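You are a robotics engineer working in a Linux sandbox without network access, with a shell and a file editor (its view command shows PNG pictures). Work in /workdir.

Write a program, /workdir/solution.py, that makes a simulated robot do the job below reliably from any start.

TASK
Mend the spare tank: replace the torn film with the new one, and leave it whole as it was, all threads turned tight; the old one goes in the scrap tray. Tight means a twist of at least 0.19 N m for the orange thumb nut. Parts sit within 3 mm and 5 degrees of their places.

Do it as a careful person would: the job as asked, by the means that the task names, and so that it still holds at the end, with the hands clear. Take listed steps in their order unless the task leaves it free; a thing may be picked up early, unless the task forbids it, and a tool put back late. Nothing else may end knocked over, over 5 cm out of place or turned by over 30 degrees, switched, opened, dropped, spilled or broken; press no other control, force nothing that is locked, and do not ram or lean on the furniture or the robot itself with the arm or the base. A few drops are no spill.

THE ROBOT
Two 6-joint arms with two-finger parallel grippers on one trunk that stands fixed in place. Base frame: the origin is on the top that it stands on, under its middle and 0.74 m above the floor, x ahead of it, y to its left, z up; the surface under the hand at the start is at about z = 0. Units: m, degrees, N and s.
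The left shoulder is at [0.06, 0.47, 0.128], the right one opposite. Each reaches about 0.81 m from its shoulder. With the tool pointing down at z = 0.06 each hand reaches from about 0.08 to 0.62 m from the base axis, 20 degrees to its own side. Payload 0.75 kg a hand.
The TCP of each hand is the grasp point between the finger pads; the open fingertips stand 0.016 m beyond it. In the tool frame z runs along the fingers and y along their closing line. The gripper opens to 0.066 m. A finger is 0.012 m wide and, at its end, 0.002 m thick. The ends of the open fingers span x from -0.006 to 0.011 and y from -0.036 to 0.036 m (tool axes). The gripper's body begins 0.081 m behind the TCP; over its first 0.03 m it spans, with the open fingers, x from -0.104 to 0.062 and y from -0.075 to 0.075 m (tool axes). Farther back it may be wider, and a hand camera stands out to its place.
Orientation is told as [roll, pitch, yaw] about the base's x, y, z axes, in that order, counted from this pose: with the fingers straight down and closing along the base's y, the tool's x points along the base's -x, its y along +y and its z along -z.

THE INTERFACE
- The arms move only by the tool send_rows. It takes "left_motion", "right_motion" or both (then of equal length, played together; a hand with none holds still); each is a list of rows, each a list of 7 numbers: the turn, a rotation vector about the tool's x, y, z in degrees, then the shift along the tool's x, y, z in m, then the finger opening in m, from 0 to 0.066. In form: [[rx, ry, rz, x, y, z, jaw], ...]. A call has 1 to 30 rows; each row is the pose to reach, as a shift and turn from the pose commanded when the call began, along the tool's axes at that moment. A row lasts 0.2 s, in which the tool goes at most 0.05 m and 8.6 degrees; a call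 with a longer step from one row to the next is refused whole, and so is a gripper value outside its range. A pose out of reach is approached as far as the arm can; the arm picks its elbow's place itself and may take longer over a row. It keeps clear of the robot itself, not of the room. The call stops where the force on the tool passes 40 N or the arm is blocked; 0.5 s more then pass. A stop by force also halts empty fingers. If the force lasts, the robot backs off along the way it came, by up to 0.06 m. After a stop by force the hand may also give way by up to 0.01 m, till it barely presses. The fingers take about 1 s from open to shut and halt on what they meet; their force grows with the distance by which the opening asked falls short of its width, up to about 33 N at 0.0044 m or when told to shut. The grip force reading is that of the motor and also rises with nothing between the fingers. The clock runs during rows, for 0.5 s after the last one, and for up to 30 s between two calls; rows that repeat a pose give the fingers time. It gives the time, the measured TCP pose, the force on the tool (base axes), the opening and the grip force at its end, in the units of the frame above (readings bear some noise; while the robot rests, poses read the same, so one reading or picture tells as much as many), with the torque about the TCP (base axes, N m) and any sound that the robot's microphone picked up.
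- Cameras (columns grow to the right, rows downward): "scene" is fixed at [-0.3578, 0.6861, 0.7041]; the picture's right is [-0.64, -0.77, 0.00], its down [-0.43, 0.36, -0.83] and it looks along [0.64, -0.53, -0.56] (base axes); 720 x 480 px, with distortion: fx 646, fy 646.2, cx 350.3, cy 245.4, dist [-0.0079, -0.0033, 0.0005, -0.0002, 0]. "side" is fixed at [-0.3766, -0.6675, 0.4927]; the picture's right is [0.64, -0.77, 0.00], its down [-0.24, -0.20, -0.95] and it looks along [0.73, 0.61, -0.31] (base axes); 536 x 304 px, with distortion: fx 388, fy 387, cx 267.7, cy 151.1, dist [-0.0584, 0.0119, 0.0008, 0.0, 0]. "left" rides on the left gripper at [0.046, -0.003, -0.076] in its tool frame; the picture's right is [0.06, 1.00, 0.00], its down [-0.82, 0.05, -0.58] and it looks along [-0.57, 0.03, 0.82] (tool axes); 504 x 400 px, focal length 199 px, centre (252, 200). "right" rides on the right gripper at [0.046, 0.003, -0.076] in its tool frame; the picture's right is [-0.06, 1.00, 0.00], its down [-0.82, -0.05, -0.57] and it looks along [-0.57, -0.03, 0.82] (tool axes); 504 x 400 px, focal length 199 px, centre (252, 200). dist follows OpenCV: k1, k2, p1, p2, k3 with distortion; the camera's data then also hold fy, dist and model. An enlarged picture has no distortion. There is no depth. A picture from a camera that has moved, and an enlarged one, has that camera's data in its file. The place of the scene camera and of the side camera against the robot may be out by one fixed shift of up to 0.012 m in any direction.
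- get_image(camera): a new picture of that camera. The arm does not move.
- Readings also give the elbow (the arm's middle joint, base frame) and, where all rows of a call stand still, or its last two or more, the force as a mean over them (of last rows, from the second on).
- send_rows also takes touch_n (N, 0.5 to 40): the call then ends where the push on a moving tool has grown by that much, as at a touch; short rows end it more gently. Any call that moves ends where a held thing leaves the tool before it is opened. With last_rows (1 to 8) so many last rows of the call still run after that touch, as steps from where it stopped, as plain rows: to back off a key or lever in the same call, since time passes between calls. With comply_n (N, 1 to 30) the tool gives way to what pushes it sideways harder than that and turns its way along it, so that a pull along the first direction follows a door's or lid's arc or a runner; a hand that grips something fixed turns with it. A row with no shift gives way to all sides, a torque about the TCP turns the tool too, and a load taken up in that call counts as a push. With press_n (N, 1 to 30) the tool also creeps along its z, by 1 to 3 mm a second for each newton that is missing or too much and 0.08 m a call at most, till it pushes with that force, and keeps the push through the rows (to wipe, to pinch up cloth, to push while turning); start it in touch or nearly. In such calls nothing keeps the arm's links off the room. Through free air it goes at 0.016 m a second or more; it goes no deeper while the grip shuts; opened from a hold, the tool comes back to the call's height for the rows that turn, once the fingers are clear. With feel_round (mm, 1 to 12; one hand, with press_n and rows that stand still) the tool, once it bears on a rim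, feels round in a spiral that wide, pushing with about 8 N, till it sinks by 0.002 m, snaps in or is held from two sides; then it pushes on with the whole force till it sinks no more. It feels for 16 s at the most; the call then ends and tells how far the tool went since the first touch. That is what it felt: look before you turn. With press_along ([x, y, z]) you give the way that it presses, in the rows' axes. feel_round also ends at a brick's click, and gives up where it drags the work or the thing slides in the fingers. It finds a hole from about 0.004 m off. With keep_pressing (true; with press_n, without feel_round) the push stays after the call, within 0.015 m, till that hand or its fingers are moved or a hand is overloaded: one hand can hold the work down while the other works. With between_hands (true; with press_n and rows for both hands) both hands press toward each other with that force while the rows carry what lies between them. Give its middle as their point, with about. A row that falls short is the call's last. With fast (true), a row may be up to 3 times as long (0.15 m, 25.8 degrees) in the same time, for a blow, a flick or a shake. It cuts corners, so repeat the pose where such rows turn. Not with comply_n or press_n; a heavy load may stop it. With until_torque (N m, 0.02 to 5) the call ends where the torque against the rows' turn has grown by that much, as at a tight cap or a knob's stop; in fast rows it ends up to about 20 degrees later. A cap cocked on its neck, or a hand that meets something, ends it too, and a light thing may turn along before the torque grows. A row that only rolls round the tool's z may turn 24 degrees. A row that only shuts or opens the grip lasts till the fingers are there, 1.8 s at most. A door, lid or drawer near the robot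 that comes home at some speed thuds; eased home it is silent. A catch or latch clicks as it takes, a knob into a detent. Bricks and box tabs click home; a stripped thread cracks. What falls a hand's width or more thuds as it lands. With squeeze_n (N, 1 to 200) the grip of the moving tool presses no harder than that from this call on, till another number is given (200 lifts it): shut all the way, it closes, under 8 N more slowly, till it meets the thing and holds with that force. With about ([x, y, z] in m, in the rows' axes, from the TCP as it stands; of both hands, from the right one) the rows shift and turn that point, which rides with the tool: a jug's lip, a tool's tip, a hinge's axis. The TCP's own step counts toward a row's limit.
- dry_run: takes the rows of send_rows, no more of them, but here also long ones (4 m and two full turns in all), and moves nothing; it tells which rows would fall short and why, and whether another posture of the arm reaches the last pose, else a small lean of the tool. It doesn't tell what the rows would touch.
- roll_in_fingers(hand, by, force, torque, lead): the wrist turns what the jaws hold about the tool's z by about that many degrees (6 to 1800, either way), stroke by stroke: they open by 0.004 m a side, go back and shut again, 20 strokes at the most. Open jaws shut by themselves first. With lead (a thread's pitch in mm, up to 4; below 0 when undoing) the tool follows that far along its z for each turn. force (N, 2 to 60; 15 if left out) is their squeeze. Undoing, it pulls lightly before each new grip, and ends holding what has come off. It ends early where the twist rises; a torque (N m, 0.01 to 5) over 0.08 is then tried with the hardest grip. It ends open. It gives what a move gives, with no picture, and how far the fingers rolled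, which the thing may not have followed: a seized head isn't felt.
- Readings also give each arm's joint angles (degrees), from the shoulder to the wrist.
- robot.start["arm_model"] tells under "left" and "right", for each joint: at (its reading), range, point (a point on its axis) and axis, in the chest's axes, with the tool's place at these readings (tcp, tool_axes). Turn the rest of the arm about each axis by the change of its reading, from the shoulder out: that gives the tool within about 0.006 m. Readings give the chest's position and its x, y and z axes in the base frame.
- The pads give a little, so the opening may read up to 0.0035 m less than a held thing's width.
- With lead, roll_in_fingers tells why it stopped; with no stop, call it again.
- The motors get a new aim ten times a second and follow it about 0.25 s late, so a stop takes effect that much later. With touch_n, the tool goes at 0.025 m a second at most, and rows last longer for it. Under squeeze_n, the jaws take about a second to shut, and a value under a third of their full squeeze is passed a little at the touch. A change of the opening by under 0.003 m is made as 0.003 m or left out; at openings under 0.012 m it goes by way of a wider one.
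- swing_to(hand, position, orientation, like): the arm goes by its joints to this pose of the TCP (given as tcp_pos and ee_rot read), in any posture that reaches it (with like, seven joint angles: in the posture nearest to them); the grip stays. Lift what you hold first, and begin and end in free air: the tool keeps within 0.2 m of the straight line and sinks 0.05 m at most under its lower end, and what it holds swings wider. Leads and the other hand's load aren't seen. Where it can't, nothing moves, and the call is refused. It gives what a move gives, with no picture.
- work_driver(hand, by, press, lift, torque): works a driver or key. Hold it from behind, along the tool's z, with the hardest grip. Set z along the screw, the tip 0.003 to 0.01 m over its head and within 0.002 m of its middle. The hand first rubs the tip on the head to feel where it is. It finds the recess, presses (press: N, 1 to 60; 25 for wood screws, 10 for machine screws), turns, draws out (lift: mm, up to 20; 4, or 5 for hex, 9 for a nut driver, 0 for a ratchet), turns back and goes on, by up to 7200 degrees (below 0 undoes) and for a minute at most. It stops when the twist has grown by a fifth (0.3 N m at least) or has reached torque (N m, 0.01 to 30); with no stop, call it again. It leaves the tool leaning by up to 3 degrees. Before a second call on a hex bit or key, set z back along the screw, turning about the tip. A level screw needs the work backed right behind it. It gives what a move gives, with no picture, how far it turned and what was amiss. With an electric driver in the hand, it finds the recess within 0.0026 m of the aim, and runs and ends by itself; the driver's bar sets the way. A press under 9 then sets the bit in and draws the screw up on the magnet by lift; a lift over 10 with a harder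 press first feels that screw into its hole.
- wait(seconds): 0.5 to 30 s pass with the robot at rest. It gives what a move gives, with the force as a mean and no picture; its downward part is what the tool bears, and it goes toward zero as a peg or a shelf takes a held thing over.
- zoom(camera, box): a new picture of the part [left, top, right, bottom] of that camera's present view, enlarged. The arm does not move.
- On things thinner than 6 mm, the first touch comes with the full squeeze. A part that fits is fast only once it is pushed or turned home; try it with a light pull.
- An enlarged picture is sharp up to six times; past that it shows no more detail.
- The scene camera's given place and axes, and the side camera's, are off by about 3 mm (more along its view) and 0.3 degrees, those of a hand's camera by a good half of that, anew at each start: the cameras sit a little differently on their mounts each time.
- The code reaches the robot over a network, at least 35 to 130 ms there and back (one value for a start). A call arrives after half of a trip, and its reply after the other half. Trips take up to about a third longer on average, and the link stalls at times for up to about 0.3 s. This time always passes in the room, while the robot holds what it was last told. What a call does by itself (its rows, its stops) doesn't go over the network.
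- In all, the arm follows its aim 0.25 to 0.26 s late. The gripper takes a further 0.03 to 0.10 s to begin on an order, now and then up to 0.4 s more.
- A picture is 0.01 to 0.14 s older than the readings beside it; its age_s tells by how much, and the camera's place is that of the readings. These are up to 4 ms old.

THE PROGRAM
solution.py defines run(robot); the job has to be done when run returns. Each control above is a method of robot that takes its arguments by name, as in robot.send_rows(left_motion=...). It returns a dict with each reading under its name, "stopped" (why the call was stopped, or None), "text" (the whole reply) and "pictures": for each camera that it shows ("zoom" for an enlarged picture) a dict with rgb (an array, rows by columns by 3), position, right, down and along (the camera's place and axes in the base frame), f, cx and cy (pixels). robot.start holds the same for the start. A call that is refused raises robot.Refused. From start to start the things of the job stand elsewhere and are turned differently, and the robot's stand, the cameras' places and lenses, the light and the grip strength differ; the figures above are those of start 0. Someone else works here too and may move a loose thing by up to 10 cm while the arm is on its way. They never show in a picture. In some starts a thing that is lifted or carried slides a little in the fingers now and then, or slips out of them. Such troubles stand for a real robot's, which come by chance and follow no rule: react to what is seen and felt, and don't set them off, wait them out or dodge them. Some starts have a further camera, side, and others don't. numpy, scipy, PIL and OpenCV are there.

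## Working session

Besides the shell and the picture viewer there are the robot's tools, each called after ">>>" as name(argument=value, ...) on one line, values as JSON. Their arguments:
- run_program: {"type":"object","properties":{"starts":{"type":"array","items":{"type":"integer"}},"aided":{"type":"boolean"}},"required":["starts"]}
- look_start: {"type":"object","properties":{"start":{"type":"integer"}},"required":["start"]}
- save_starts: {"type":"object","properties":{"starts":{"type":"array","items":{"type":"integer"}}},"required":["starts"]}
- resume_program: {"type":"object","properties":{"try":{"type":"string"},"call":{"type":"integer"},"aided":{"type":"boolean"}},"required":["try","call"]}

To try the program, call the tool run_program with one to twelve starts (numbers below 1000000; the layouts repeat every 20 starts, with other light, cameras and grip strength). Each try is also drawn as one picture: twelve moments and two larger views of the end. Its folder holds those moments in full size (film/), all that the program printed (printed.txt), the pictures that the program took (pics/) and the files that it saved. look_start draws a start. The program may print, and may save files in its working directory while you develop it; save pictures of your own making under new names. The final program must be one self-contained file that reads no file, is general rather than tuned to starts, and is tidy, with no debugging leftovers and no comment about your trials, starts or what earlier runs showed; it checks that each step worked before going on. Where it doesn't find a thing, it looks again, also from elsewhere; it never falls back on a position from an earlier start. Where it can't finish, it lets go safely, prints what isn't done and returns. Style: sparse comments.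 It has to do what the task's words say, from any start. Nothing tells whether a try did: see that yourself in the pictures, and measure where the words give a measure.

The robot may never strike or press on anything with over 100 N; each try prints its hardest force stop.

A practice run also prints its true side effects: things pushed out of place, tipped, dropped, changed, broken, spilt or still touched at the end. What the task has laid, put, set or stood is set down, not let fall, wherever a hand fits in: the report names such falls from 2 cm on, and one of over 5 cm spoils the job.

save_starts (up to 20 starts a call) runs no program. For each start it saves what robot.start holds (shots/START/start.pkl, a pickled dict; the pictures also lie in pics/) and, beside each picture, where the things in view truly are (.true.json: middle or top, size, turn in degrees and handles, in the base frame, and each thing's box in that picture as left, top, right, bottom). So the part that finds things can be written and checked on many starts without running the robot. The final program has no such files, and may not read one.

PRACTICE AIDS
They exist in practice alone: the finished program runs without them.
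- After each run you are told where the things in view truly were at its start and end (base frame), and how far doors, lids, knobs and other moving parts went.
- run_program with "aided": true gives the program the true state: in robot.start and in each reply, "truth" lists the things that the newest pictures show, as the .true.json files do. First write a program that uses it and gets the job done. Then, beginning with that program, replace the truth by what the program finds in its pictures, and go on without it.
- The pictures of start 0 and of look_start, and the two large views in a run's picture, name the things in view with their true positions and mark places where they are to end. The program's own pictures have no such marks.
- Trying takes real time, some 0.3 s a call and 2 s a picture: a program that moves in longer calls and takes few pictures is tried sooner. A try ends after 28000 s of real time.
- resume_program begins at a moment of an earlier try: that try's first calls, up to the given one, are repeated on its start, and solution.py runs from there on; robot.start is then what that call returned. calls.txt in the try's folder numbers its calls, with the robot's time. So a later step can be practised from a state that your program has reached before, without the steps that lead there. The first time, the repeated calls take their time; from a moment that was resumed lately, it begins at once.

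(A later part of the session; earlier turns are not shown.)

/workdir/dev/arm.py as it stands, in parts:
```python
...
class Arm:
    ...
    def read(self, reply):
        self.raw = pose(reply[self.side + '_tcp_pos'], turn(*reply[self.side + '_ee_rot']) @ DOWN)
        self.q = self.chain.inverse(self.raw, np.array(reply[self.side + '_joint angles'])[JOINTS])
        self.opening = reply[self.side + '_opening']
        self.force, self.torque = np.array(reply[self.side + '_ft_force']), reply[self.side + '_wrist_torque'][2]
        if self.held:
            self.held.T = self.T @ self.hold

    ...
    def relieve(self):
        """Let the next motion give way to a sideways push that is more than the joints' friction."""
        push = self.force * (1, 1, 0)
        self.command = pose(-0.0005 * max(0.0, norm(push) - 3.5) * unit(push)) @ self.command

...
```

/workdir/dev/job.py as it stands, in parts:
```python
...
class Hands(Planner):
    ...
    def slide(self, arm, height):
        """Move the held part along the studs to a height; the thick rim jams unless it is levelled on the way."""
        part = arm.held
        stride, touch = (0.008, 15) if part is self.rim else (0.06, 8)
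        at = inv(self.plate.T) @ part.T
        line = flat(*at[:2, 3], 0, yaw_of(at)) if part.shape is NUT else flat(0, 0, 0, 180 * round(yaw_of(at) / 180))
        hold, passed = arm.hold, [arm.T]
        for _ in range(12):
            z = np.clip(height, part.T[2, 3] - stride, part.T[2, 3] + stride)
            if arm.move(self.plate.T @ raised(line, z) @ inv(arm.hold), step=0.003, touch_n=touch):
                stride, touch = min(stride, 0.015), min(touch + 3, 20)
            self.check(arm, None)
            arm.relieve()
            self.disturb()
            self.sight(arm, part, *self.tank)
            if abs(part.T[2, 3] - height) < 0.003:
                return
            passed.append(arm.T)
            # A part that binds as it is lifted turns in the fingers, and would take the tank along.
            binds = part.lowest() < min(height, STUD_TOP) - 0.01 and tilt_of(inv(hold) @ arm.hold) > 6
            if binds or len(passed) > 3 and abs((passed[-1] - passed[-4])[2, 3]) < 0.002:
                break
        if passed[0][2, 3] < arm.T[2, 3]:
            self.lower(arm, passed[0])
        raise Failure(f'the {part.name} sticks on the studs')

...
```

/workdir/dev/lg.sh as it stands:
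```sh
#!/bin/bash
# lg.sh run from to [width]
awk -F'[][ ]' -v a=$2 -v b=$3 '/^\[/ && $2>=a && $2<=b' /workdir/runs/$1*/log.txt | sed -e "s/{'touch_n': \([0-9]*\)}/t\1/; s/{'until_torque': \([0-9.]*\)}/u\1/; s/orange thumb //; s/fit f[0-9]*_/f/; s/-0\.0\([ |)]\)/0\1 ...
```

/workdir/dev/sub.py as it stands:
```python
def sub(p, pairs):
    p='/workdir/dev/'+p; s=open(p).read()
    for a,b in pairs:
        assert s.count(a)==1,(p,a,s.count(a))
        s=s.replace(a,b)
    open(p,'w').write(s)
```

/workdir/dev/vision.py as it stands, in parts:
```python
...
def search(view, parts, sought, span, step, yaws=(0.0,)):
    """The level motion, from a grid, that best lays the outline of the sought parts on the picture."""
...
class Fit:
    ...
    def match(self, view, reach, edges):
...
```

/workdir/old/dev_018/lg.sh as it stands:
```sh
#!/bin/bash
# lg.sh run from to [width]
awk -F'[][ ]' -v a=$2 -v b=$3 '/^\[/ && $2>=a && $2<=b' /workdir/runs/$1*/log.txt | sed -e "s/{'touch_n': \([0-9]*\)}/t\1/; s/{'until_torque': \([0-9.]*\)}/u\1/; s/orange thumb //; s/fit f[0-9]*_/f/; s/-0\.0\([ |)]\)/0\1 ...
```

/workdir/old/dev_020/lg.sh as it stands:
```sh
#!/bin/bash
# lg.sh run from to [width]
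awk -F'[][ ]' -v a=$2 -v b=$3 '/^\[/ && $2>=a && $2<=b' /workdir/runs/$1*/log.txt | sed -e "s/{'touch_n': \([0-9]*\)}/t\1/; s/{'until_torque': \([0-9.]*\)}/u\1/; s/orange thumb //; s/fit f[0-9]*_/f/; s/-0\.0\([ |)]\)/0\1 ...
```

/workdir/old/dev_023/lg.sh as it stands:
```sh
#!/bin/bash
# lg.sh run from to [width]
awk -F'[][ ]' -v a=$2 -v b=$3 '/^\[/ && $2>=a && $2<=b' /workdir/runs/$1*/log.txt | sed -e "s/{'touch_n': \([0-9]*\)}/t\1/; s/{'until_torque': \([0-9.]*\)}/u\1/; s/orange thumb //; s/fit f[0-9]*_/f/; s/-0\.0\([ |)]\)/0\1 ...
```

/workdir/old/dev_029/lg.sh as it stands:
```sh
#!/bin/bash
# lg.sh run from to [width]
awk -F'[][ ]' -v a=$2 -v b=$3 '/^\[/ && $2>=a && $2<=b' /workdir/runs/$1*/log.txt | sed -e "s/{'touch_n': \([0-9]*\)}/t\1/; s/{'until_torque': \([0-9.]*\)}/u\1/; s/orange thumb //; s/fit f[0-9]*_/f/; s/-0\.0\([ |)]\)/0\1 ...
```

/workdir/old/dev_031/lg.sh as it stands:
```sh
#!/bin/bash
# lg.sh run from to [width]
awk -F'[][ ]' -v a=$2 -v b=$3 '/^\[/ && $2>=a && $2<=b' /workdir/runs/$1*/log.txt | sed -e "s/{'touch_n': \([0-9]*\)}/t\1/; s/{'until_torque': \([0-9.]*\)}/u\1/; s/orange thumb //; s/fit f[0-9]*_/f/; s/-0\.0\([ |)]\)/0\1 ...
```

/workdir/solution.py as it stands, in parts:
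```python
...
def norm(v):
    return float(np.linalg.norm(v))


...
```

>>> run_program(starts=[420,423,310,307,123,313], aided=true)

```text
start 420: the program ran to its end; ended at 888 s after 444 calls; force stops 0; side effects: none; picture: runs/036_start420/film.png
truly, at the start (base frame, m): new film middle [0.47, -0.322, 0.01], turned 95.0 degrees; red gasket middle [0.24, 0.06, 0.021], turned -90.0 degrees; black tank rim middle [0.24, 0.06, 0.025], turned -90.0 degrees; orange thumb nut middle [0.191, 0.136, 0.042], turned -90.0 degrees; orange thumb nut middle [0.191, -0.015, 0.042], turned -90.0 degrees; orange thumb nut middle [0.288, 0.136, 0.042], turned -90.0 degrees; orange thumb nut middle [0.288, -0.015, 0.042], turned -90.0 degrees; torn film middle [0.24, 0.06, 0.018], turned -90.0 degrees; scrap top [0.365, 0.43, 0.004], turned -90.0 degrees; leaflet middle [0.449, 0.053, 0.133], turned -87.0 degrees; wooden rest middle [0.35, -0.28, 0.004], turned -90.0 degrees; steel bottom plate middle [0.24, 0.06, 0.024], turned -90.0 degrees; scrap tray middle [0.365, 0.43, 0.015], turned -90.0 degrees
truly, at the end (base frame, m): new film middle [0.47, -0.322, 0.01], turned 95.0 degrees; red gasket middle [0.24, 0.061, 0.021], turned -90.0 degrees; black tank rim middle [0.04, 0.169, 0.01], turned -90.0 degrees; orange thumb nut middle [0.191, 0.235, 0.008], turned -121.0 degrees; orange thumb nut middle [0.191, -0.112, 0.008], turned -85.0 degrees; orange thumb nut middle [0.263, 0.233, 0.008], turned -86.0 degrees; orange thumb nut middle [0.288, -0.111, 0.008], turned -132.0 degrees; torn film middle [0.24, 0.061, 0.018], turned -90.0 degrees; scrap top [0.365, 0.43, 0.004], turned -90.0 degrees; wooden rest middle [0.35, -0.28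, 0.004], turned -90.0 degrees; scrap tray middle [0.365, 0.43, 0.015], turned -90.0 degrees; steel bottom plate middle [0.24, 0.061, 0.024], turned -90.0 degrees; leaflet middle [0.449, 0.053, 0.133], turned -87.0 degrees
Trying again: the rim sticks on the studs.
Trying again: the rim sticks on the studs.
Trying again: the rim is not seated.
The tank is mended and the torn film lies in the scrap tray.

start 423: the program ran to its end; ended at 753 s after 377 calls; force stops 0; side effects: none; picture: runs/036_start423/film.png
truly, at the start (base frame, m): new film middle [0.084, -0.252, 0.015], turned 10.0 degrees; red gasket middle [0.14, 0.01, 0.021], turned -90.0 degrees; black tank rim middle [0.14, 0.01, 0.025], turned -90.0 degrees; orange thumb nut middle [0.091, 0.086, 0.042], turned -90.0 degrees; orange thumb nut middle [0.091, -0.065, 0.042], turned -90.0 degrees; orange thumb nut middle [0.188, 0.086, 0.042], turned -90.0 degrees; orange thumb nut middle [0.188, -0.065, 0.042], turned -90.0 degrees; torn film middle [0.14, 0.01, 0.018], turned -90.0 degrees; scrap top [0.265, 0.38, 0.004], turned -90.0 degrees; leaflet middle [0.387, 0.001, 0.133], turned -93.0 degrees; steel bottom plate middle [0.14, 0.01, 0.024], turned -90.0 degrees; wooden rest middle [0.185, -0.3, 0.004], turned -86.0 degrees; scrap tray middle [0.265, 0.38, 0.015], turned -90.0 degrees
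truly, at the end (base frame, m): new film middle [0.084, -0.252, 0.015], turned 10.0 degrees; red gasket middle [0.14, 0.01, 0.021], turned -90.0 degrees; black tank rim middle [0.068, 0.257, 0.01], turned -91.0 degrees; orange thumb nut middle [-0.059, 0.136, 0.008], turned -162.0 degrees; orange thumb nut middle [-0.02, -0.125, 0.008], turned -150.0 degrees; orange thumb nut middle [0.197, 0.184, 0.008], turned -46.0 degrees; orange thumb nut middle [0.253, -0.296, 0.008], turned -168.0 degrees; torn film middle [0.14, 0.01, 0.018], turned -90.0 degrees; scrap top [0.265, 0.38, 0.004], turned -90.0 degrees; scrap tray middle [0.265, 0.38, 0.015], turned -90.0 degrees; wooden rest middle [0.185, -0.3, 0.004], turned -86.0 degrees; steel bottom plate middle [0.14, 0.009, 0.024], turned -90.0 degrees; leaflet middle [0.387, 0.001, 0.133], turned -93.0 degrees
The tank is mended and the torn film lies in the scrap tray.

start 310: the program ran to its end; ended at 849 s after 414 calls; force stops 0; side effects: none; picture: runs/036_start310/film.png
truly, at the start (base frame, m): new film middle [0.366, -0.274, 0.018], turned 106.0 degrees; red gasket middle [0.24, 0.06, 0.021], turned -90.0 degrees; black tank rim middle [0.24, 0.06, 0.025], turned -90.0 degrees; orange thumb nut middle [0.191, 0.136, 0.042], turned -90.0 degrees; orange thumb nut middle [0.192, -0.015, 0.042], turned -90.0 degrees; orange thumb nut middle [0.288, 0.136, 0.042], turned -90.0 degrees; orange thumb nut middle [0.289, -0.015, 0.042], turned -90.0 degrees; torn film middle [0.24, 0.06, 0.018], turned -90.0 degrees; scrap top [0.365, 0.43, 0.004], turned -90.0 degrees; leaflet middle [0.444, 0.068, 0.133], turned -91.0 degrees; wooden rest middle [0.322, -0.277, 0.004], turned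 -83.0 degrees; steel bottom plate middle [0.24, 0.06, 0.024], turned -90.0 degrees; scrap tray middle [0.365, 0.43, 0.015], turned -90.0 degrees
truly, at the end (base frame, m): new film middle [0.366, -0.274, 0.018], turned 106.0 degrees; red gasket middle [0.239, 0.061, 0.021], turned -90.0 degrees; black tank rim middle [0.04, 0.172, 0.01], turned -90.0 degrees; orange thumb nut middle [0.189, 0.241, 0.008], turned -75.0 degrees; orange thumb nut middle [0.194, -0.113, 0.008], turned -81.0 degrees; orange thumb nut middle [0.287, 0.239, 0.008], turned -112.0 degrees; orange thumb nut middle [0.29, -0.114, 0.008], turned 92.0 degrees; torn film middle [0.239, 0.061, 0.018], turned -90.0 degrees; scrap top [0.365, 0.43, 0.004], turned -90.0 degrees; wooden rest middle [0.322, -0.277, 0.004], turned -83.0 degrees; scrap tray middle [0.365, 0.43, 0.015], turned -90.0 degrees; steel bottom plate middle [0.24, 0.06, 0.024], turned -90.0 degrees; leaflet middle [0.444, 0.068, 0.133], turned -91.0 degrees
Trying again: the rim sticks on the studs.
The tank is mended and the torn film lies in the scrap tray.

start 307: the program ran to its end; ended at 772 s after 409 calls; force stops 0; side effects: none; picture: runs/036_start307/film.png
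truly, at the start (base frame, m): new film middle [0.288, -0.283, 0.018], turned -75.0 degrees; red gasket middle [0.24, 0.11, 0.021], turned -90.0 degrees; black tank rim middle [0.24, 0.11, 0.025], turned -90.0 degrees; orange thumb nut middle [0.191, 0.186, 0.042], turned -90.0 degrees; orange thumb nut middle [0.191, 0.035, 0.042], turned -90.0 degrees; orange thumb nut middle [0.288, 0.186, 0.042], turned -90.0 degrees; orange thumb nut middle [0.288, 0.035, 0.042], turned -90.0 degrees; torn film middle [0.24, 0.11, 0.018], turned -90.0 degrees; scrap top [0.365, 0.48, 0.004], turned -90.0 degrees; leaflet middle [0.463, 0.113, 0.133], turned -91.0 degrees; steel bottom plate middle [0.24, 0.11, 0.024], turned -90.0 degrees; wooden rest middle [0.324, -0.296, 0.004], turned -109.0 degrees; scrap tray middle [0.365, 0.48, 0.015], turned -90.0 degrees
truly, at the end (base frame, m): new film middle [0.288, -0.283, 0.018], turned -75.0 degrees; red gasket middle [0.24, 0.11, 0.021], turned -90.0 degrees; black tank rim middle [-0.068, 0.232, 0.01], turned -91.0 degrees; orange thumb nut middle [0.093, 0.239, 0.008], turned -130.0 degrees; orange thumb nut middle [0.176, -0.066, 0.008], turned -122.0 degrees; orange thumb nut middle [0.213, 0.287, 0.008], turned -139.0 degrees; orange thumb nut middle [0.285, 0.288, 0.008], turned -93.0 degrees; torn film middle [0.24, 0.109, 0.018], turned -90.0 degrees; scrap top [0.365, 0.48, 0.004], turned -90.0 degrees; wooden rest middle [0.324, -0.296, 0.004], turned -109.0 degrees; scrap tray middle [0.365, 0.48, 0.015], turned -90.0 degrees; steel bottom plate middle [0.239, 0.11, 0.024], turned -90.0 degrees; leaflet middle [0.463, 0.113, 0.133], turned -91.0 degrees
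Trying again: the rim sticks on the studs.
The tank is mended and the torn film lies in the scrap tray.

start 123: the program ran to its end; ended at 708 s after 361 calls; force stops 0; side effects: none; picture: runs/036_start123/film.png
truly, at the start (base frame, m): new film middle [0.084, -0.252, 0.015], turned 10.0 degrees; red gasket middle [0.14, 0.01, 0.021], turned -90.0 degrees; black tank rim middle [0.14, 0.01, 0.025], turned -90.0 degrees; orange thumb nut middle [0.091, 0.086, 0.042], turned -90.0 degrees; orange thumb nut middle [0.091, -0.065, 0.042], turned -90.0 degrees; orange thumb nut middle [0.188, 0.086, 0.042], turned -90.0 degrees; orange thumb nut middle [0.188, -0.065, 0.042], turned -90.0 degrees; torn film middle [0.14, 0.01, 0.018], turned -90.0 degrees; scrap top [0.265, 0.38, 0.004], turned -90.0 degrees; leaflet middle [0.387, 0.001, 0.133], turned -93.0 degrees; scrap tray middle [0.265, 0.38, 0.015], turned -90.0 degrees; steel bottom plate middle [0.14, 0.01, 0.024], turned -90.0 degrees; wooden rest middle [0.185, -0.3, 0.004], turned -86.0 degrees
truly, at the end (base frame, m): new film middle [0.084, -0.252, 0.015], turned 10.0 degrees; red gasket middle [0.14, 0.009, 0.021], turned -90.0 degrees; black tank rim middle [-0.056, 0.175, 0.01], turned -91.0 degrees; orange thumb nut middle [0.091, 0.185, 0.008], turned -146.0 degrees; orange thumb nut middle [-0.02, -0.127, 0.008], turned -148.0 degrees; orange thumb nut middle [0.186, 0.185, 0.008], turned -94.0 degrees; orange thumb nut middle [0.259, -0.306, 0.008], turned -95.0 degrees; torn film middle [0.14, 0.009, 0.018], turned -90.0 degrees; scrap top [0.265, 0.38, 0.004], turned -90.0 degrees; scrap tray middle [0.265, 0.38, 0.015], turned -90.0 degrees; wooden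 rest middle [0.185, -0.3, 0.004], turned -86.0 degrees; steel bottom plate middle [0.14, 0.01, 0.024], turned -90.0 degrees; leaflet middle [0.387, 0.001, 0.133], turned -93.0 degrees
The tank is mended and the torn film lies in the scrap tray.

start 313: the program ran to its end; ended at 757 s after 379 calls; force stops 0; side effects: none; picture: runs/036_start313/film.png
truly, at the start (base frame, m): new film middle [0.418, -0.238, 0.018], turned 143.0 degrees; red gasket middle [0.29, 0.11, 0.021], turned -90.0 degrees; black tank rim middle [0.29, 0.11, 0.025], turned -90.0 degrees; orange thumb nut middle [0.241, 0.186, 0.042], turned -90.0 degrees; orange thumb nut middle [0.241, 0.035, 0.042], turned -90.0 degrees; orange thumb nut middle [0.338, 0.186, 0.042], turned -90.0 degrees; orange thumb nut middle [0.338, 0.035, 0.042], turned -90.0 degrees; torn film middle [0.29, 0.11, 0.018], turned -90.0 degrees; scrap top [0.415, 0.48, 0.004], turned -90.0 degrees; steel bottom plate middle [0.29, 0.11, 0.024], turned -90.0 degrees; leaflet middle [0.55, 0.111, 0.133], turned -92.0 degrees; wooden rest middle [0.4, -0.23, 0.004], turned -90.0 degrees; scrap tray middle [0.415, 0.48, 0.015], turned -90.0 degrees
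truly, at the end (base frame, m): new film middle [0.418, -0.238, 0.018], turned 143.0 degrees; red gasket middle [0.289, 0.111, 0.021], turned -90.0 degrees; black tank rim middle [0.09, 0.169, 0.01], turned -90.0 degrees; orange thumb nut middle [0.243, 0.283, 0.008], turned -103.0 degrees; orange thumb nut middle [0.147, 0.036, 0.008], turned -28.0 degrees; orange thumb nut middle [0.34, 0.282, 0.008], turned -79.0 degrees; orange thumb nut middle [0.196, -0.062, 0.008], turned -126.0 degrees; torn film middle [0.289, 0.111, 0.018], turned -90.0 degrees; scrap top [0.415, 0.48, 0.004], turned -90.0 degrees; wooden rest middle [0.4, -0.23, 0.004], turned -90.0 degrees; scrap tray middle [0.415, 0.48, 0.015], turned -90.0 degrees; steel bottom plate middle [0.29, 0.11, 0.024], turned -90.0 degrees; leaflet middle [0.55, 0.111, 0.133], turned -92.0 degrees
The tank is mended and the torn film lies in the scrap tray.
```

```bash
cd /workdir; cat > dev/t40.py <<'E'
import re,glob,sys,numpy as np
for d in sorted(sum((glob.glob('/workdir/runs/%s*'%r) for r in sys.argv[1:]),[])):
    lines=open(d+'/log.txt').read().split('\n'); print(d[-12:])
    cur=None; seq=[]; tag=''; pl=0
    for l in lines+['[0 0s] send [0 0 0] [0 0 0] F [0 0 0]']:
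        m=re.match(r'\[(\d+) (\d+)s\] +(.*)',l)
        if not m: continue
        t=m[3]
        if t.startswith('CARRY'): cur=t.split()[1]
        if t.startswith('DRILL'): tag=t
        if t.startswith(('TROUBLE','SEATED')) and cur=='rim': print('   ',m[1],t)
        if t.startswith('TRUTH steel'): pl=max(pl,int(re.search(r'\S+ \S+ (\S+) y',t)[1])-24)
        if not t.startswith('send'): continue
        if 'slide<' in t and cur=='rim':
            who=t.split()[-1]
            r=[float(v) for v in re.search(r'\] \[(\S+) (\S+) (\S+)\] F',t).groups()]; f=[float(v) for v in re.search(r' F \[(\S+) (\S+) (\S+)\]',t).groups()]
            seq.append(r+f+['STOP' in t])
        elif seq:
            s=np.array(seq)
            print('  ',m[1],who,tag,'pitch %.1f'%np.ptp(s[:,1]),'Fxy',np.hypot(s[:,3],s[:,4]).round(0).astype(int).tolist(),'stops',int(s[:,6].sum()),'plate up',pl)
            seq=[]; tag=''; pl=0
E
python3 dev/t40.py 036
```

```text
036_start123
   199 slide<_s DRILL 1 pitch 0.9 Fxy [8, 5, 4, 4, 2, 3, 1, 2] stops 0 plate up 0
   245 slide<_s  pitch 0.2 Fxy [1, 1, 1] stops 0 plate up 0
    248 SEATED True [0.0137 -0.0491 0.2225 0.2853]
   272 slide<_s DRILL 2 pitch 1.5 Fxy [8, 8, 8, 7, 7, 9, 0] stops 0 plate up 0
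   326 slide<_s  pitch 0.3 Fxy [0, 1, 0, 1] stops 0 plate up 0
    329 SEATED True [-0.2311 -0.0745 0.0162 -0.1404]
   351 slide<_s DRILL 3 pitch 1.3 Fxy [5, 3, 3, 2, 2, 1, 1] stops 0 plate up 0
036_start307
   205 slide<_s DRILL 1 pitch 4.1 Fxy [7, 6, 7, 3, 0, 1, 1] stops 0 plate up 0
   250 slide<_s  pitch 0.2 Fxy [1, 0, 1] stops 0 plate up 0
    253 SEATED True [-0.2064 -0.2885 -0.0918 -0.0098]
   280 slide<_s DRILL 2 pitch 0.8 Fxy [0, 6, 5, 6, 7] stops 1 plate up 0
    282 TROUBLE the rim sticks on the studs
   310 slide<_s  pitch 3.5 Fxy [4, 6, 3, 1, 1, 0, 1] stops 0 plate up 0
   360 slide<_s  pitch 0.3 Fxy [1, 1, 1, 1] stops 0 plate up 0
    363 SEATED True [0.0697 0.0419 0.264 0.2917]
   399 slide<_s DRILL 3 pitch 0.8 Fxy [4, 1, 2, 0, 0, 1, 2] stops 0 plate up 0
036_start310
   199 slide<_s DRILL 1 pitch 3.3 Fxy [8, 6, 8, 3, 5, 1, 1] stops 0 plate up 0
   255 slide<_s  pitch 0.1 Fxy [1, 1, 1] stops 0 plate up 0
    259 SEATED True [0.4067 0.3026 0.2681 0.3723]
   274 slide<_s DRILL 2 pitch 2.8 Fxy [9, 7, 13] stops 0 plate up 0
    275 TROUBLE the rim sticks on the studs
   330 slide<_s  pitch 0.9 Fxy [1, 1, 0, 1, 1, 1, 1] stops 0 plate up 0
   375 slide<_s  pitch 0.2 Fxy [1, 0, 1] stops 0 plate up 0
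    378 SEATED True [-0.0211 0.0975 0.4262 0.3076]
   404 slide<_s DRILL 3 pitch 1.2 Fxy [5, 2, 2, 1, 4, 0, 0] stops 0 plate up 0
036_start313
   200 slide<_s DRILL 1 pitch 1.1 Fxy [8, 6, 4, 2, 2, 2, 1, 1] stops 0 plate up 0
   252 slide<_s  pitch 0.2 Fxy [1, 1, 1] stops 0 plate up 0
    255 SEATED True [-0.3349 -0.4823 -0.1517 -0.0043]
   283 slide<_s DRILL 2 pitch 3.1 Fxy [9, 9, 9, 6, 7, 7, 4, 1] stops 0 plate up 0
   344 slide<_s  pitch 0.1 Fxy [1, 1, 0] stops 0 plate up 0
    347 SEATED True [0.0076 0.1082 0.422 0.3214]
   370 slide<_s DRILL 3 pitch 0.9 Fxy [3, 2, 2, 2, 0, 1, 0] stops 0 plate up 0
036_start420
   189 slide<_s DRILL 1 pitch 2.5 Fxy [6, 7, 8] stops 0 plate up 0
    190 TROUBLE the rim sticks on the studs
   219 slide<_s  pitch 1.2 Fxy [3, 2, 4, 2, 1, 0, 1] stops 0 plate up 0
   257 slide<_s  pitch 0.6 Fxy [1, 1, 0] stops 0 plate up 0
    260 SEATED True [-0.3525 -0.7724 -0.4682 -0.0482]
   278 slide<_s DRILL 2 pitch 5.3 Fxy [8, 9, 13, 10, 10] stops 0 plate up 4
    282 TROUBLE the rim sticks on the studs
   312 slide<_s  pitch 0.8 Fxy [7, 1, 0, 1, 1, 1, 1] stops 0 plate up 4
   358 slide<_s  pitch 0.5 Fxy [2, 1, 0, 1, 6] stops 0 plate up 4
    361 SEATED True [2.3469 0.7277 2.6499 4.2691]
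    361 TROUBLE the rim is not seated
   386 slide<_s DRILL 3 pitch 0.8 Fxy [1, 3, 3, 2, 1, 1, 1] stops 0 plate up 4
   410 slide<_s  pitch 0.5 Fxy [1, 0, 4, 1] stops 0 plate up 0
    413 SEATED True [-0.6458 -0.7332 -0.476 -0.3886]
   435 slide<_s DRILL 4 pitch 1.2 Fxy [8, 7, 3, 4, 3, 1, 2] stops 0 plate up 0
036_start423
   200 slide<_s DRILL 1 pitch 1.5 Fxy [8, 7, 3, 5, 2, 7, 1, 2] stops 0 plate up 0
   257 slide<_s  pitch 0.3 Fxy [0, 1, 1, 1] stops 0 plate up 0
    260 SEATED True [-0.3487 -0.5945 -0.3016 -0.0558]
   285 slide<_s DRILL 2 pitch 1.7 Fxy [9, 8, 8, 8, 7, 9, 5, 0] stops 0 plate up 2
   337 slide<_s  pitch 0.3 Fxy [0, 0, 1] stops 0 plate up 0
    340 SEATED True [-0.1339 -0.3574 -0.2829 -0.0593]
   366 slide<_s DRILL 3 pitch 1.0 Fxy [5, 1, 3, 3, 2, 1, 1, 1] stops 0 plate up 0
```

```bash
cd /workdir; dev/lg.sh 036_start420 182 196 200 | grep -v "register<sight\|TRUTH torn"; echo; dev/lg.sh 036_start420 268 292 200 | grep -v "register<sight\|TRUTH torn\|TRUTH red" | cut -c1-170 | head -50
```

```text
[182 488s] send l 2 [193.5 86.9 33.4] [0.8 1.4 -86.8] F [0.3 2.1 -0.6] Tz -0.02 op 14.4 32.8 grip<take
[182 488s] TRUTH red gasket (239 60 21 y-90 t0)
[182 488s] TRUTH black tank rim (239 60 25 y-90 t0)
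[182 488s] DRILL 1
[183 490s] send l 5 t15 [193.1 89.1 39.2] [0.7 0.9 -87.1] F [1.8 -6.2 -6.7] Tz -0.14 op 14.8 33.1 slide<_s
[183 490s] TRUTH red gasket (238 62 21 y-90 t0)
[183 490s] TRUTH black tank rim (239 62 29 y-90 t1)
[183 490s] TRUTH steel bottom plate (239 61 24 y-90 t0)
[184 490s] f119 <genexpr><register stop 38/57 plat 10/50 torn 16/55 (243.6 60.1 8.0|0 0 0.5) gask 31/46 (243.5 60.1 12.0|0.0 0 0.2) rim 176/330 (243.3 62.0 20.3|0.4 -0.5 -0.1) arm [-0.03 0.31 -1.1 -0.
[185 492s] send l 5 t15 [193.2 89. 44.4] [0.6 0.5 -87.0] F [2.5 -6.6 -7.6] Tz -0.22 op 14.8 32.8 slide<_s
[185 492s] TRUTH black tank rim (239 61 33 y-90 t3)
[186 492s] f121 <genexpr><register stop 40/60 plat 14/26 torn 23/61 gask 37/56 rim 142/329 (243.6 60.8 26.8|-0.7 -0.1 0.3) arm [-0.1 0.13 0.24 0.03 0.01 0.04]
[187 495s] send l 5 t15 [193.1 89.3 49.3] [0.6 -1.6 -87.1] F [3.1 -7.4 -6.3] Tz -0.25 op 14.8 32.8 slide<_s
[187 495s] TRUTH black tank rim (239 61 37 y-90 t4)
[188 495s] f123 <genexpr><register stop 35/53 plat 6/18 torn 33/70 (243.3 60.6 8.0|0 0 0.5) gask 36/49 rim 257/348 (242.8 61.6 27.6|3.2 1.8 0.1) arm [-0.12 -0.04 -0.1 -0.01 0.08 -0.02]
[189 498s] send l 7 t5 [192.9 87.2 35.6] [0.7 1.4 -87.0] F [0.3 -1.0 -2.7] Tz -0.02 op 14.4 32.8 STOP row 7 lower<slide
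[189 498s] TRUTH red gasket (239 60 21 y-90 t0)
[189 498s] TRUTH black tank rim (239 60 26 y-90 t1)
[189 498s] TRUTH steel bottom plate (239 60 24 y-90 t0)
[190 500s] send l 3 t5 [193.3 88.2 33.7] [0.6 1.2 -87.2] F [0.1 -0.1 -1.0] Tz 0 op 14.4 32.8 STOP row 3 lower<slide
[190 500s] TRUTH red gasket (239 61 21 y-90 t0)
[190 500s] TRUTH black tank rim (239 61 25 y-90 t0)
[190 500s] TROUBLE the rim sticks on the studs
[191 501s] send l 3 t5 [193.3 88.2 33.7] [0.6 1.2 -87.2] F [-0.5 0.8 -2.3] Tz -0.01 op 14.4 33.0 STOP row 3 lower<let_go
[192 502s] send l 3 t12 [193.3 88.2 33.6] [0.6 1.2 -87.2] F [-1.7 3.2 5.8] Tz 0.04 op 14.4 33.3 lower<let_go
[193 504s] send l 2 [194.1 87.3 33.4] [0.7 1.0 -87.2] F [-0.1 -0.1 -0.4] Tz 0.01 op 27.7 0.1 grip<let_go
[194 506s] send l 6 [194.9 84.7 92.8] [0.9 0.4 -87.1] F [-0.2 -0.9 -2.3] Tz 0.03 op 27.7 0.1 rise<let_go
[195 510s] send l 19 [226.7 61.7 218.8] [0.3 -0.7 2.4] F [-1.3 2.6 -0.8] Tz -0.1 op 65.5 0 travel<go_over
[196 510s] f124 <genexpr><register stop 181/200 plat 28/74 torn 83/93 gask 62/64 (243.2 60.7 12.0|0.0 0 0.1) rim 177/466 arm [0.24 1.4 2.27 -0.2 -0.41 0.85]
[196 510s] f125 <genexpr><register stop 181/200 plat 28/74 torn 84/95 gask 62/64 (243.2 60.7 12.0|0.0 0 0.1) rim 175/465 arm [0.23 1.43 2.27 -0.2 -0.41 0.85]

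[268 623s] send l 5 t15 [193. 87. 39.6] [1.1 0.9 -87.5] F [2.5 -7.3 -7.0] Tz -0.01 op 14.4 32.6 slide<_s
[268 623s] TRUTH black tank rim (239 61 29 y-90 t1)
[269 623s] f204 <genexpr><register stop 44/48 plat 25/49 torn 22/56 gask 30/48 rim 201/336 (242.4 62.1 19.1|0.1 0.4 -0.2) arm [-0.24 0.06 0.17 -0.12 0.04 -0.08]
[270 625s] send l 5 t15 [193.1 86.5 46.2] [1.4 0.4 -87.5] F [4.3 -7.6 -6.7] Tz -0.1 op 14.8 33.0 slide<_s
[270 625s] TRUTH black tank rim (239 61 34 y-90 t3)
[271 625s] f205 <genexpr><register stop 43/47 plat 36/59 torn 30/64 gask 32/40 rim 184/332 (242.7 61.5 24.8|1.7 1.1 0) arm [0.03 -0.09 -0.07 -0.08 0.02 0.01]
[272 627s] send l 5 t15 [192.6 87.4 50.5] [2.4 -1.4 -87.6] F [4.5 -12.5 -7.2] Tz -0.07 op 14.8 32.6 slide<_s
[272 627s] TRUTH black tank rim (239 61 39 y-90 t3)
[272 627s] TRUTH steel bottom plate (240 61 25 y-90 t1)
[273 627s] f206 <genexpr><register stop 41/48 torn 31/64 (242.8 61.2 8.1|0 0 0.1) gask 39/49 (242.9 61.9 12.0|0.0 0 0.1) rim 206/346 (242.4 61.8 30.4|1.2 0.9 0.1) arm [-0
[274 629s] send l 5 t15 [192.5 88.4 55.7] [3.2 -2.5 -87.7] F [3.8 -9.7 -7.5] Tz -0.02 op 14.8 33.0 slide<_s
[274 629s] TRUTH black tank rim (239 62 45 y-90 t2)
[274 629s] TRUTH steel bottom plate (239 61 28 y-90 t3)
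[275 629s] TRUTH black tank rim (239 62 46 y-90 t2)
[275 629s] f207 <genexpr><register stop 42/52 torn 4/46 gask 32/73 (243.3 61.9 12.0|0.0 0 0.1) rim 179/351 (242.7 62.3 37.0|0.1 0.1 0.2) arm [0.11 0.02 0.28 -0. -0.02 0.0
[276 632s] send l 5 t15 [192. 89.3 62.2] [2.4 -4.4 -87.9] F [2.6 -9.2 -6.5] Tz -0.01 op 14.8 32.9 slide<_s
[276 632s] TRUTH black tank rim (238 63 52 y-90 t2)
[277 632s] TRUTH steel bottom plate (239 62 28 y-90 t3)
[277 632s] f209 <genexpr><register stop 41/57 torn 5/53 gask 34/70 rim 255/363 (242.1 63.2 40.6|1.5 -0.6 -0.1) arm [-0.43 -0.02 0.05 -0.03 0.03 0.04]
[278 634s] send l 9 t5 [193. 87.9 48.8] [1.5 -1.6 -87.4] F [2.0 -2.8 -4.5] Tz 0.07 op 14.8 33.3 STOP row 6 lower<slide
[278 634s] TRUTH black tank rim (239 62 38 y-90 t2)
[278 634s] TRUTH steel bottom plate (240 61 28 y-90 t2)
[279 636s] send l 6 t5 [193.6 88. 44. ] [1.3 -1.0 -87.4] F [2.5 -2.8 -1.5] Tz -0.09 op 14.8 32.8 STOP row 4 lower<slide
[279 636s] TRUTH black tank rim (239 62 33 y-90 t1)
[280 637s] send l 5 t5 [194.6 87.2 41.9] [1.2 0.3 -87.2] F [0.1 3.4 -0.2] Tz -0.03 op 14.8 33.5 lower<slide
[280 637s] TRUTH black tank rim (240 61 31 y-90 t1)
[280 637s] TRUTH steel bottom plate (241 60 27 y-90 t4)
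[281 638s] send l 4 t5 [194.3 86.6 39.5] [1.0 0.7 -87.1] F [1.6 -1.7 -2.3] Tz 0.04 op 14.8 33.0 STOP row 3 lower<slide
[281 638s] TRUTH black tank rim (240 61 30 y-90 t2)
[281 638s] TRUTH steel bottom plate (240 61 28 y-90 t2)
[282 640s] send l 4 t5 [194.2 87. 39.8] [0.9 1.0 -87.1] F [-0.8 2.6 -0.4] Tz -0.07 op 14.8 33.1 lower<slide
[282 640s] TROUBLE the rim sticks on the studs
[283 641s] send l 4 t5 [193.7 88. 38.5] [0.8 1.1 -87.1] F [0.4 -1.5 -4.7] Tz -0.07 op 14.4 32.7 STOP row 3 lower<let_go
[283 641s] TRUTH black tank rim (239 62 29 y-90 t2)
[284 643s] send l 4 t5 [193.6 88. 38.4] [0.7 1.1 -87.1] F [-0.9 -0.1 -2.3] Tz 0 op 14.4 33.3 STOP row 4 lower<let_go
[285 644s] send l 4 t12 [193.5 88. 38.1] [0.9 1.2 -87.1] F [-2.3 5.6 6.6] Tz -0.02 op 14.8 32.9 lower<let_go
[285 644s] TRUTH black tank rim (239 62 29 y-90 t3)
[285 644s] TRUTH steel bottom plate (240 61 28 y-90 t3)
[286 645s] send l 2 [194.2 86.4 35.9] [1.0 1.1 -87.1] F [-0.7 1.3 0.3] Tz 0.02 op 27.7 0 grip<let_go
[286 645s] TRUTH black tank rim (241 61 28 y-90 t4)
[286 645s] TRUTH steel bottom plate (241 60 27 y-90 t4)
[287 647s] send l 6 [195.5 83.6 92.1] [1.1 1.0 -87.3] F [0.1 0.2 -2.3] Tz 0.04 op 27.7 0.1 rise<let_go
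[288 651s] send l 19 [256.1 64.5 221.7] [-0.4 0.8 -176.6] F [-1.6 1.5 -0.6] Tz 0.03 op 65.5 0.1 travel<go_over
[289 651s] f210 <genexpr><register stop 177/193 plat 29/94 torn 46/89 gask 45/74 rim 191/545 arm [1.72 0.05 0.65 0.3 0.22 0.68]
[289 651s] f211 <genexpr><register stop 177/193 plat 29/93 torn 46/89 gask 45/74 rim 191/545 arm [1.73 0.05 0.65 0.3 0.22 0.68]
[290 651s] f212 best_fits<candidates rim 368/782 (238.9 64.8 4.3|-1.1 1.3 0.5) arm 
[290 651s] f213 best_fits<candidates rim 459/814 (246.5 63.5 23.2|1.8 -0.3 -0.9) arm 
[290 651s] f214 best_fits<candidates rim 85/538 (236.5 146.0 21.9|-0.3 0.3 16.0) arm 
[290 651s] f215 best_fits<candidates rim 351/835 (256.5 67.6 49.6|0.1 0.4 -0.1) arm 
[290 651s] f216 best_fits<candidates rim 161/709 (252.5 -9.3 44.1|0.7 0.3 -4.3) arm 
```

```bash
cd /workdir; dev/lg.sh 036_start307 268 284 200 | grep -v "register<sight\|TRUTH torn\|TRUTH red"; grep -n "STEP\|go_over" runs/036_start423/log.txt | head -12 | cut -c1-170
```

```text
[268 575s] send l 3 [188.6 140.4 35.4] [-3.3 -0.8 -91.2] F [-0.7 1.5 0.4] Tz -0.01 op 29.6 0.1 approach<carry
[269 576s] send l 2 [188.9 140. 36.4] [-3.4 -0.8 -91.2] F [-0.5 2.3 -0.6] Tz -0.06 op 14.6 32.7 grip<take
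[269 576s] DRILL 2
[270 578s] send l 5 t15 [188.5 141.1 36.6] [-3.2 -1.4 -91.1] F [0.0 -0.1 0.9] Tz 0.09 op 14.7 33.1 STOP row 3 slide<_s
[270 578s] TRUTH black tank rim (239 112 25 y-90 t0)
[271 578s] f155 <genexpr><register stop 45/49 plat 39/53 torn 10/46 gask 26/78 rim 195/292 (236.1 113.5 15.1|-0.2 -0.2 0.3) arm [0.83 0.24 0.06 -0.05 -0.05 0.17]
[272 580s] send l 5 t18 [188.5 141.2 37.4] [-3.2 -1.3 -91.1] F [0.7 -5.7 -8.6] Tz 0.05 op 14.6 32.9 slide<_s
[273 580s] f156 <genexpr><register stop 46/50 plat 37/52 torn 7/38 gask 30/76 (235.7 112.8 12.0|0.0 0 0.1) rim 220/320 (235.2 113.3 15.6|0.1 0 0.1) arm [0.06 0.03 0.06 -0. -0.01 0.02]
[274 582s] send l 5 t18 [188.7 140.6 42.1] [-3.7 -1.0 -90.9] F [1.1 -5.3 -7.1] Tz -0.07 op 14.7 32.7 slide<_s
[274 582s] TRUTH black tank rim (239 112 28 y-90 t2)
[275 582s] f157 <genexpr><register stop 45/49 plat 32/44 torn 3/39 gask 12/46 rim 221/342 (234.8 112.7 18.4|0.6 1.8 0) arm [-0.16 -0.34 0.25 -0.03 -0. -0.02]
[276 584s] send l 5 t18 [188.7 141.2 46.1] [-2.6 -1.3 -90.6] F [2.9 -5.7 -9.2] Tz -0.13 op 15.0 32.6 slide<_s
[276 584s] TRUTH black tank rim (239 112 32 y-90 t3)
[277 584s] f158 <genexpr><register stop 40/43 plat 11/42 torn 5/49 gask 5/47 rim 220/355 (235.0 113.6 20.9|1.0 2.8 0.1) arm [-0.04 0.3 -0.15 0.03 -0.01 -0. ]
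[278 586s] send l 4 t18 [188.1 141.8 52.4] [0.1 -1.8 -90.8] F [3.0 -6.4 -6.5] Tz -0.07 op 15.4 32.8 slide<_s
[278 586s] TRUTH black tank rim (239 111 38 y-90 t3)
[279 586s] f159 <genexpr><register stop 27/57 plat 5/13 torn 35/41 (235.0 112.0 8.0|0 0 0.1) gask 0/37 rim 235/380 (235.0 113.8 27.0|1.7 2.3 0) arm [0.03 0.05 -0.43 -0.02 0.03 0.01]
[280 588s] send l 7 t5 [188.1 141. 39.2] [-3.0 -0.8 -90.8] F [-1.0 2.9 0.0] Tz 0.07 op 14.6 33.0 lower<slide
[280 588s] TRUTH black tank rim (238 111 26 y-90 t1)
[281 589s] send l 3 t5 [188.1 141. 37.9] [-3.2 -0.7 -90.9] F [-1.0 3.9 0.3] Tz 0.02 op 14.7 32.6 lower<slide
[281 589s] TRUTH black tank rim (238 111 25 y-90 t0)
[282 591s] send l 3 t5 [188.2 141.1 37.3] [-3.3 -0.6 -91.0] F [-2.7 3.9 1.3] Tz 0.15 op 14.6 33.3 lower<slide
[282 591s] TRUTH black tank rim (239 112 25 y-90 t0)
[282 591s] TROUBLE the rim sticks on the studs
[283 592s] send l 3 t5 [188.3 141.1 37.3] [-3.5 -0.8 -91.1] F [0.7 1.6 0.2] Tz 0.03 op 14.6 33.4 STOP row 3 lower<let_go
[284 593s] send l 2 [188.3 141.1 37.3] [-3.5 -0.8 -91.1] F [0.5 -0.3 0.7] Tz -0.01 op 27.6 0.1 grip<let_go
11:[0 0s] STEP finding the parts
54:[22 44s] send l 5 [249.2 372.1 272.4] [-3.5 -0.6 2.1] F [-0.9 -0.4 -1.9] Tz 0.04 op 66.0 0.1 travel<go_over
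92:[37 65s] send r 21 [93.2 -267.9 221.8] [-0.3 1.9 106.2] F [-0.7 1.5 0.0] Tz -0.02 op 66.0 0.1 travel<go_over
97:[38 65s] STEP taking the nuts off
338:[173 469s] STEP taking the rim off
398:[209 520s] STEP again
480:[260 589s] STEP taking the rim off
551:[295 635s] STEP again
638:[340 696s] STEP taking the rim off
696:[375 745s] STEP clearing the hands
```

```bash
cd /workdir; python3 - <<'E'
exec(open('/workdir/dev/sub.py').read())
sub('job.py',[("(0.008, 15) if part is self.rim","(0.008, 20) if part is self.rim")])
sub('arm.py',[("-0.0005 * max(0.0, norm(push) - 3.5)","-0.0007 * max(0.0, norm(push) - 3)")])
E
python3 dev/final.py; cp solution.py old/final_d.py; wc -l solution.py; diff old/final_c.py solution.py
```

```text
unused []
undefined set()
1833 lines; longest 120 ; over 120: 0 ; over 130: 0
1832 solution.py
682c682
<         self.torque = reply[self.side + '_wrist_torque'][2]
---
>         self.force, self.torque = np.array(reply[self.side + '_ft_force']), reply[self.side + '_wrist_torque'][2]
701c701
<         """How far the pose is (m) from the ends of the arm's reach, of the wrist's bend and turn, and of its side."""
---
>         """How far the pose is (m) from the ends of the arm's reach, of its joints' ranges, and of its own side."""
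711c711
<                    (172 - twist) / 1000)
---
>                    (172 - twist) / 1000, (160 - abs(self.heading(T))) / 300)
747a748,752
>     def relieve(self):
>         """Let the next motion give way to a sideways push that is more than the joints' friction."""
>         push = self.force * (1, 1, 0)
>         self.command = pose(-0.0007 * max(0.0, norm(push) - 3) * unit(push)) @ self.command
> 
1065a1071
>         """Put an arm out of the way; tells whether it had to move."""
1067c1073,1074
<         if arm.miss(goal) > 0.03:
---
>         away = arm.miss(goal) > 0.03
>         if away:
1068a1076
>         return away
1114,1118c1122,1127
<                 self.park(self.arms[arm is self.arms[0]])
<                 self.travel(arm, T, WIDE)
<                 view = arm.look()
<                 self.room.add_table(view)
<                 yield view
---
>                 with suppress(Failure):
>                     self.park(self.arms[arm is self.arms[0]])
>                     self.travel(arm, T, WIDE)
>                     view = arm.look()
>                     self.room.add_table(view)
>                     yield view
1210,1211c1219,1221
<         at_hand = [camera.look() for camera in self.cameras] + [arm.look() for arm in self.arms]
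<         tried = []
---
>         at_hand, tried = [source.look() for source in self.cameras + self.arms], []
>         if not any(arm.held for arm in self.arms) and any([self.park(arm) for arm in self.arms]):
>             at_hand += [camera.look() for camera in self.cameras]
1236,1237c1246,1249
<                     self.travel(arm, goal, None if arm.held else WIDE)
<                     return arm
---
>                     with suppress(Failure):
>                         self.travel(arm, goal, None if arm.held else WIDE)
>                         return arm
>                     break
1398c1410,1413
<         raise Failure(f'there is no room for the {part.name}')
---
>         if not self.blocked:
>             raise Failure(f'there is no room for the {part.name}')
>         self.blocked.clear()
>         return self.place_for(part, arms)
1456c1471
<         stride, touch = 0.008 if part is self.rim else 0.06, 8
---
>         stride, touch = (0.008, 20) if part is self.rim else (0.06, 8)
1459c1474
<         passed = [arm.T[2, 3]]
---
>         hold, passed = arm.hold, [arm.T]
1464a1480
>             arm.relieve()
1469,1470c1485,1488
<             passed.append(arm.T[2, 3])
<             if len(passed) > 3 and abs(passed[-1] - passed[-4]) < 0.002:
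---
>             passed.append(arm.T)
>             # A part that binds as it is lifted turns in the fingers, and would take the tank along.
>             binds = part.lowest() < min(height, STUD_TOP) - 0.01 and tilt_of(inv(hold) @ arm.hold) > 6
>             if binds or len(passed) > 3 and abs((passed[-1] - passed[-4])[2, 3]) < 0.002:
1471a1490,1491
>         if passed[0][2, 3] < arm.T[2, 3]:
>             self.lower(arm, passed[0])
1591c1611
<             if goal is None and any(arm.held and arm.opening > EMPTY for arm in self.arms):
---
>             if goal is None and not self.on_studs(part) and any(a.held and a.opening > EMPTY for a in self.arms):
```

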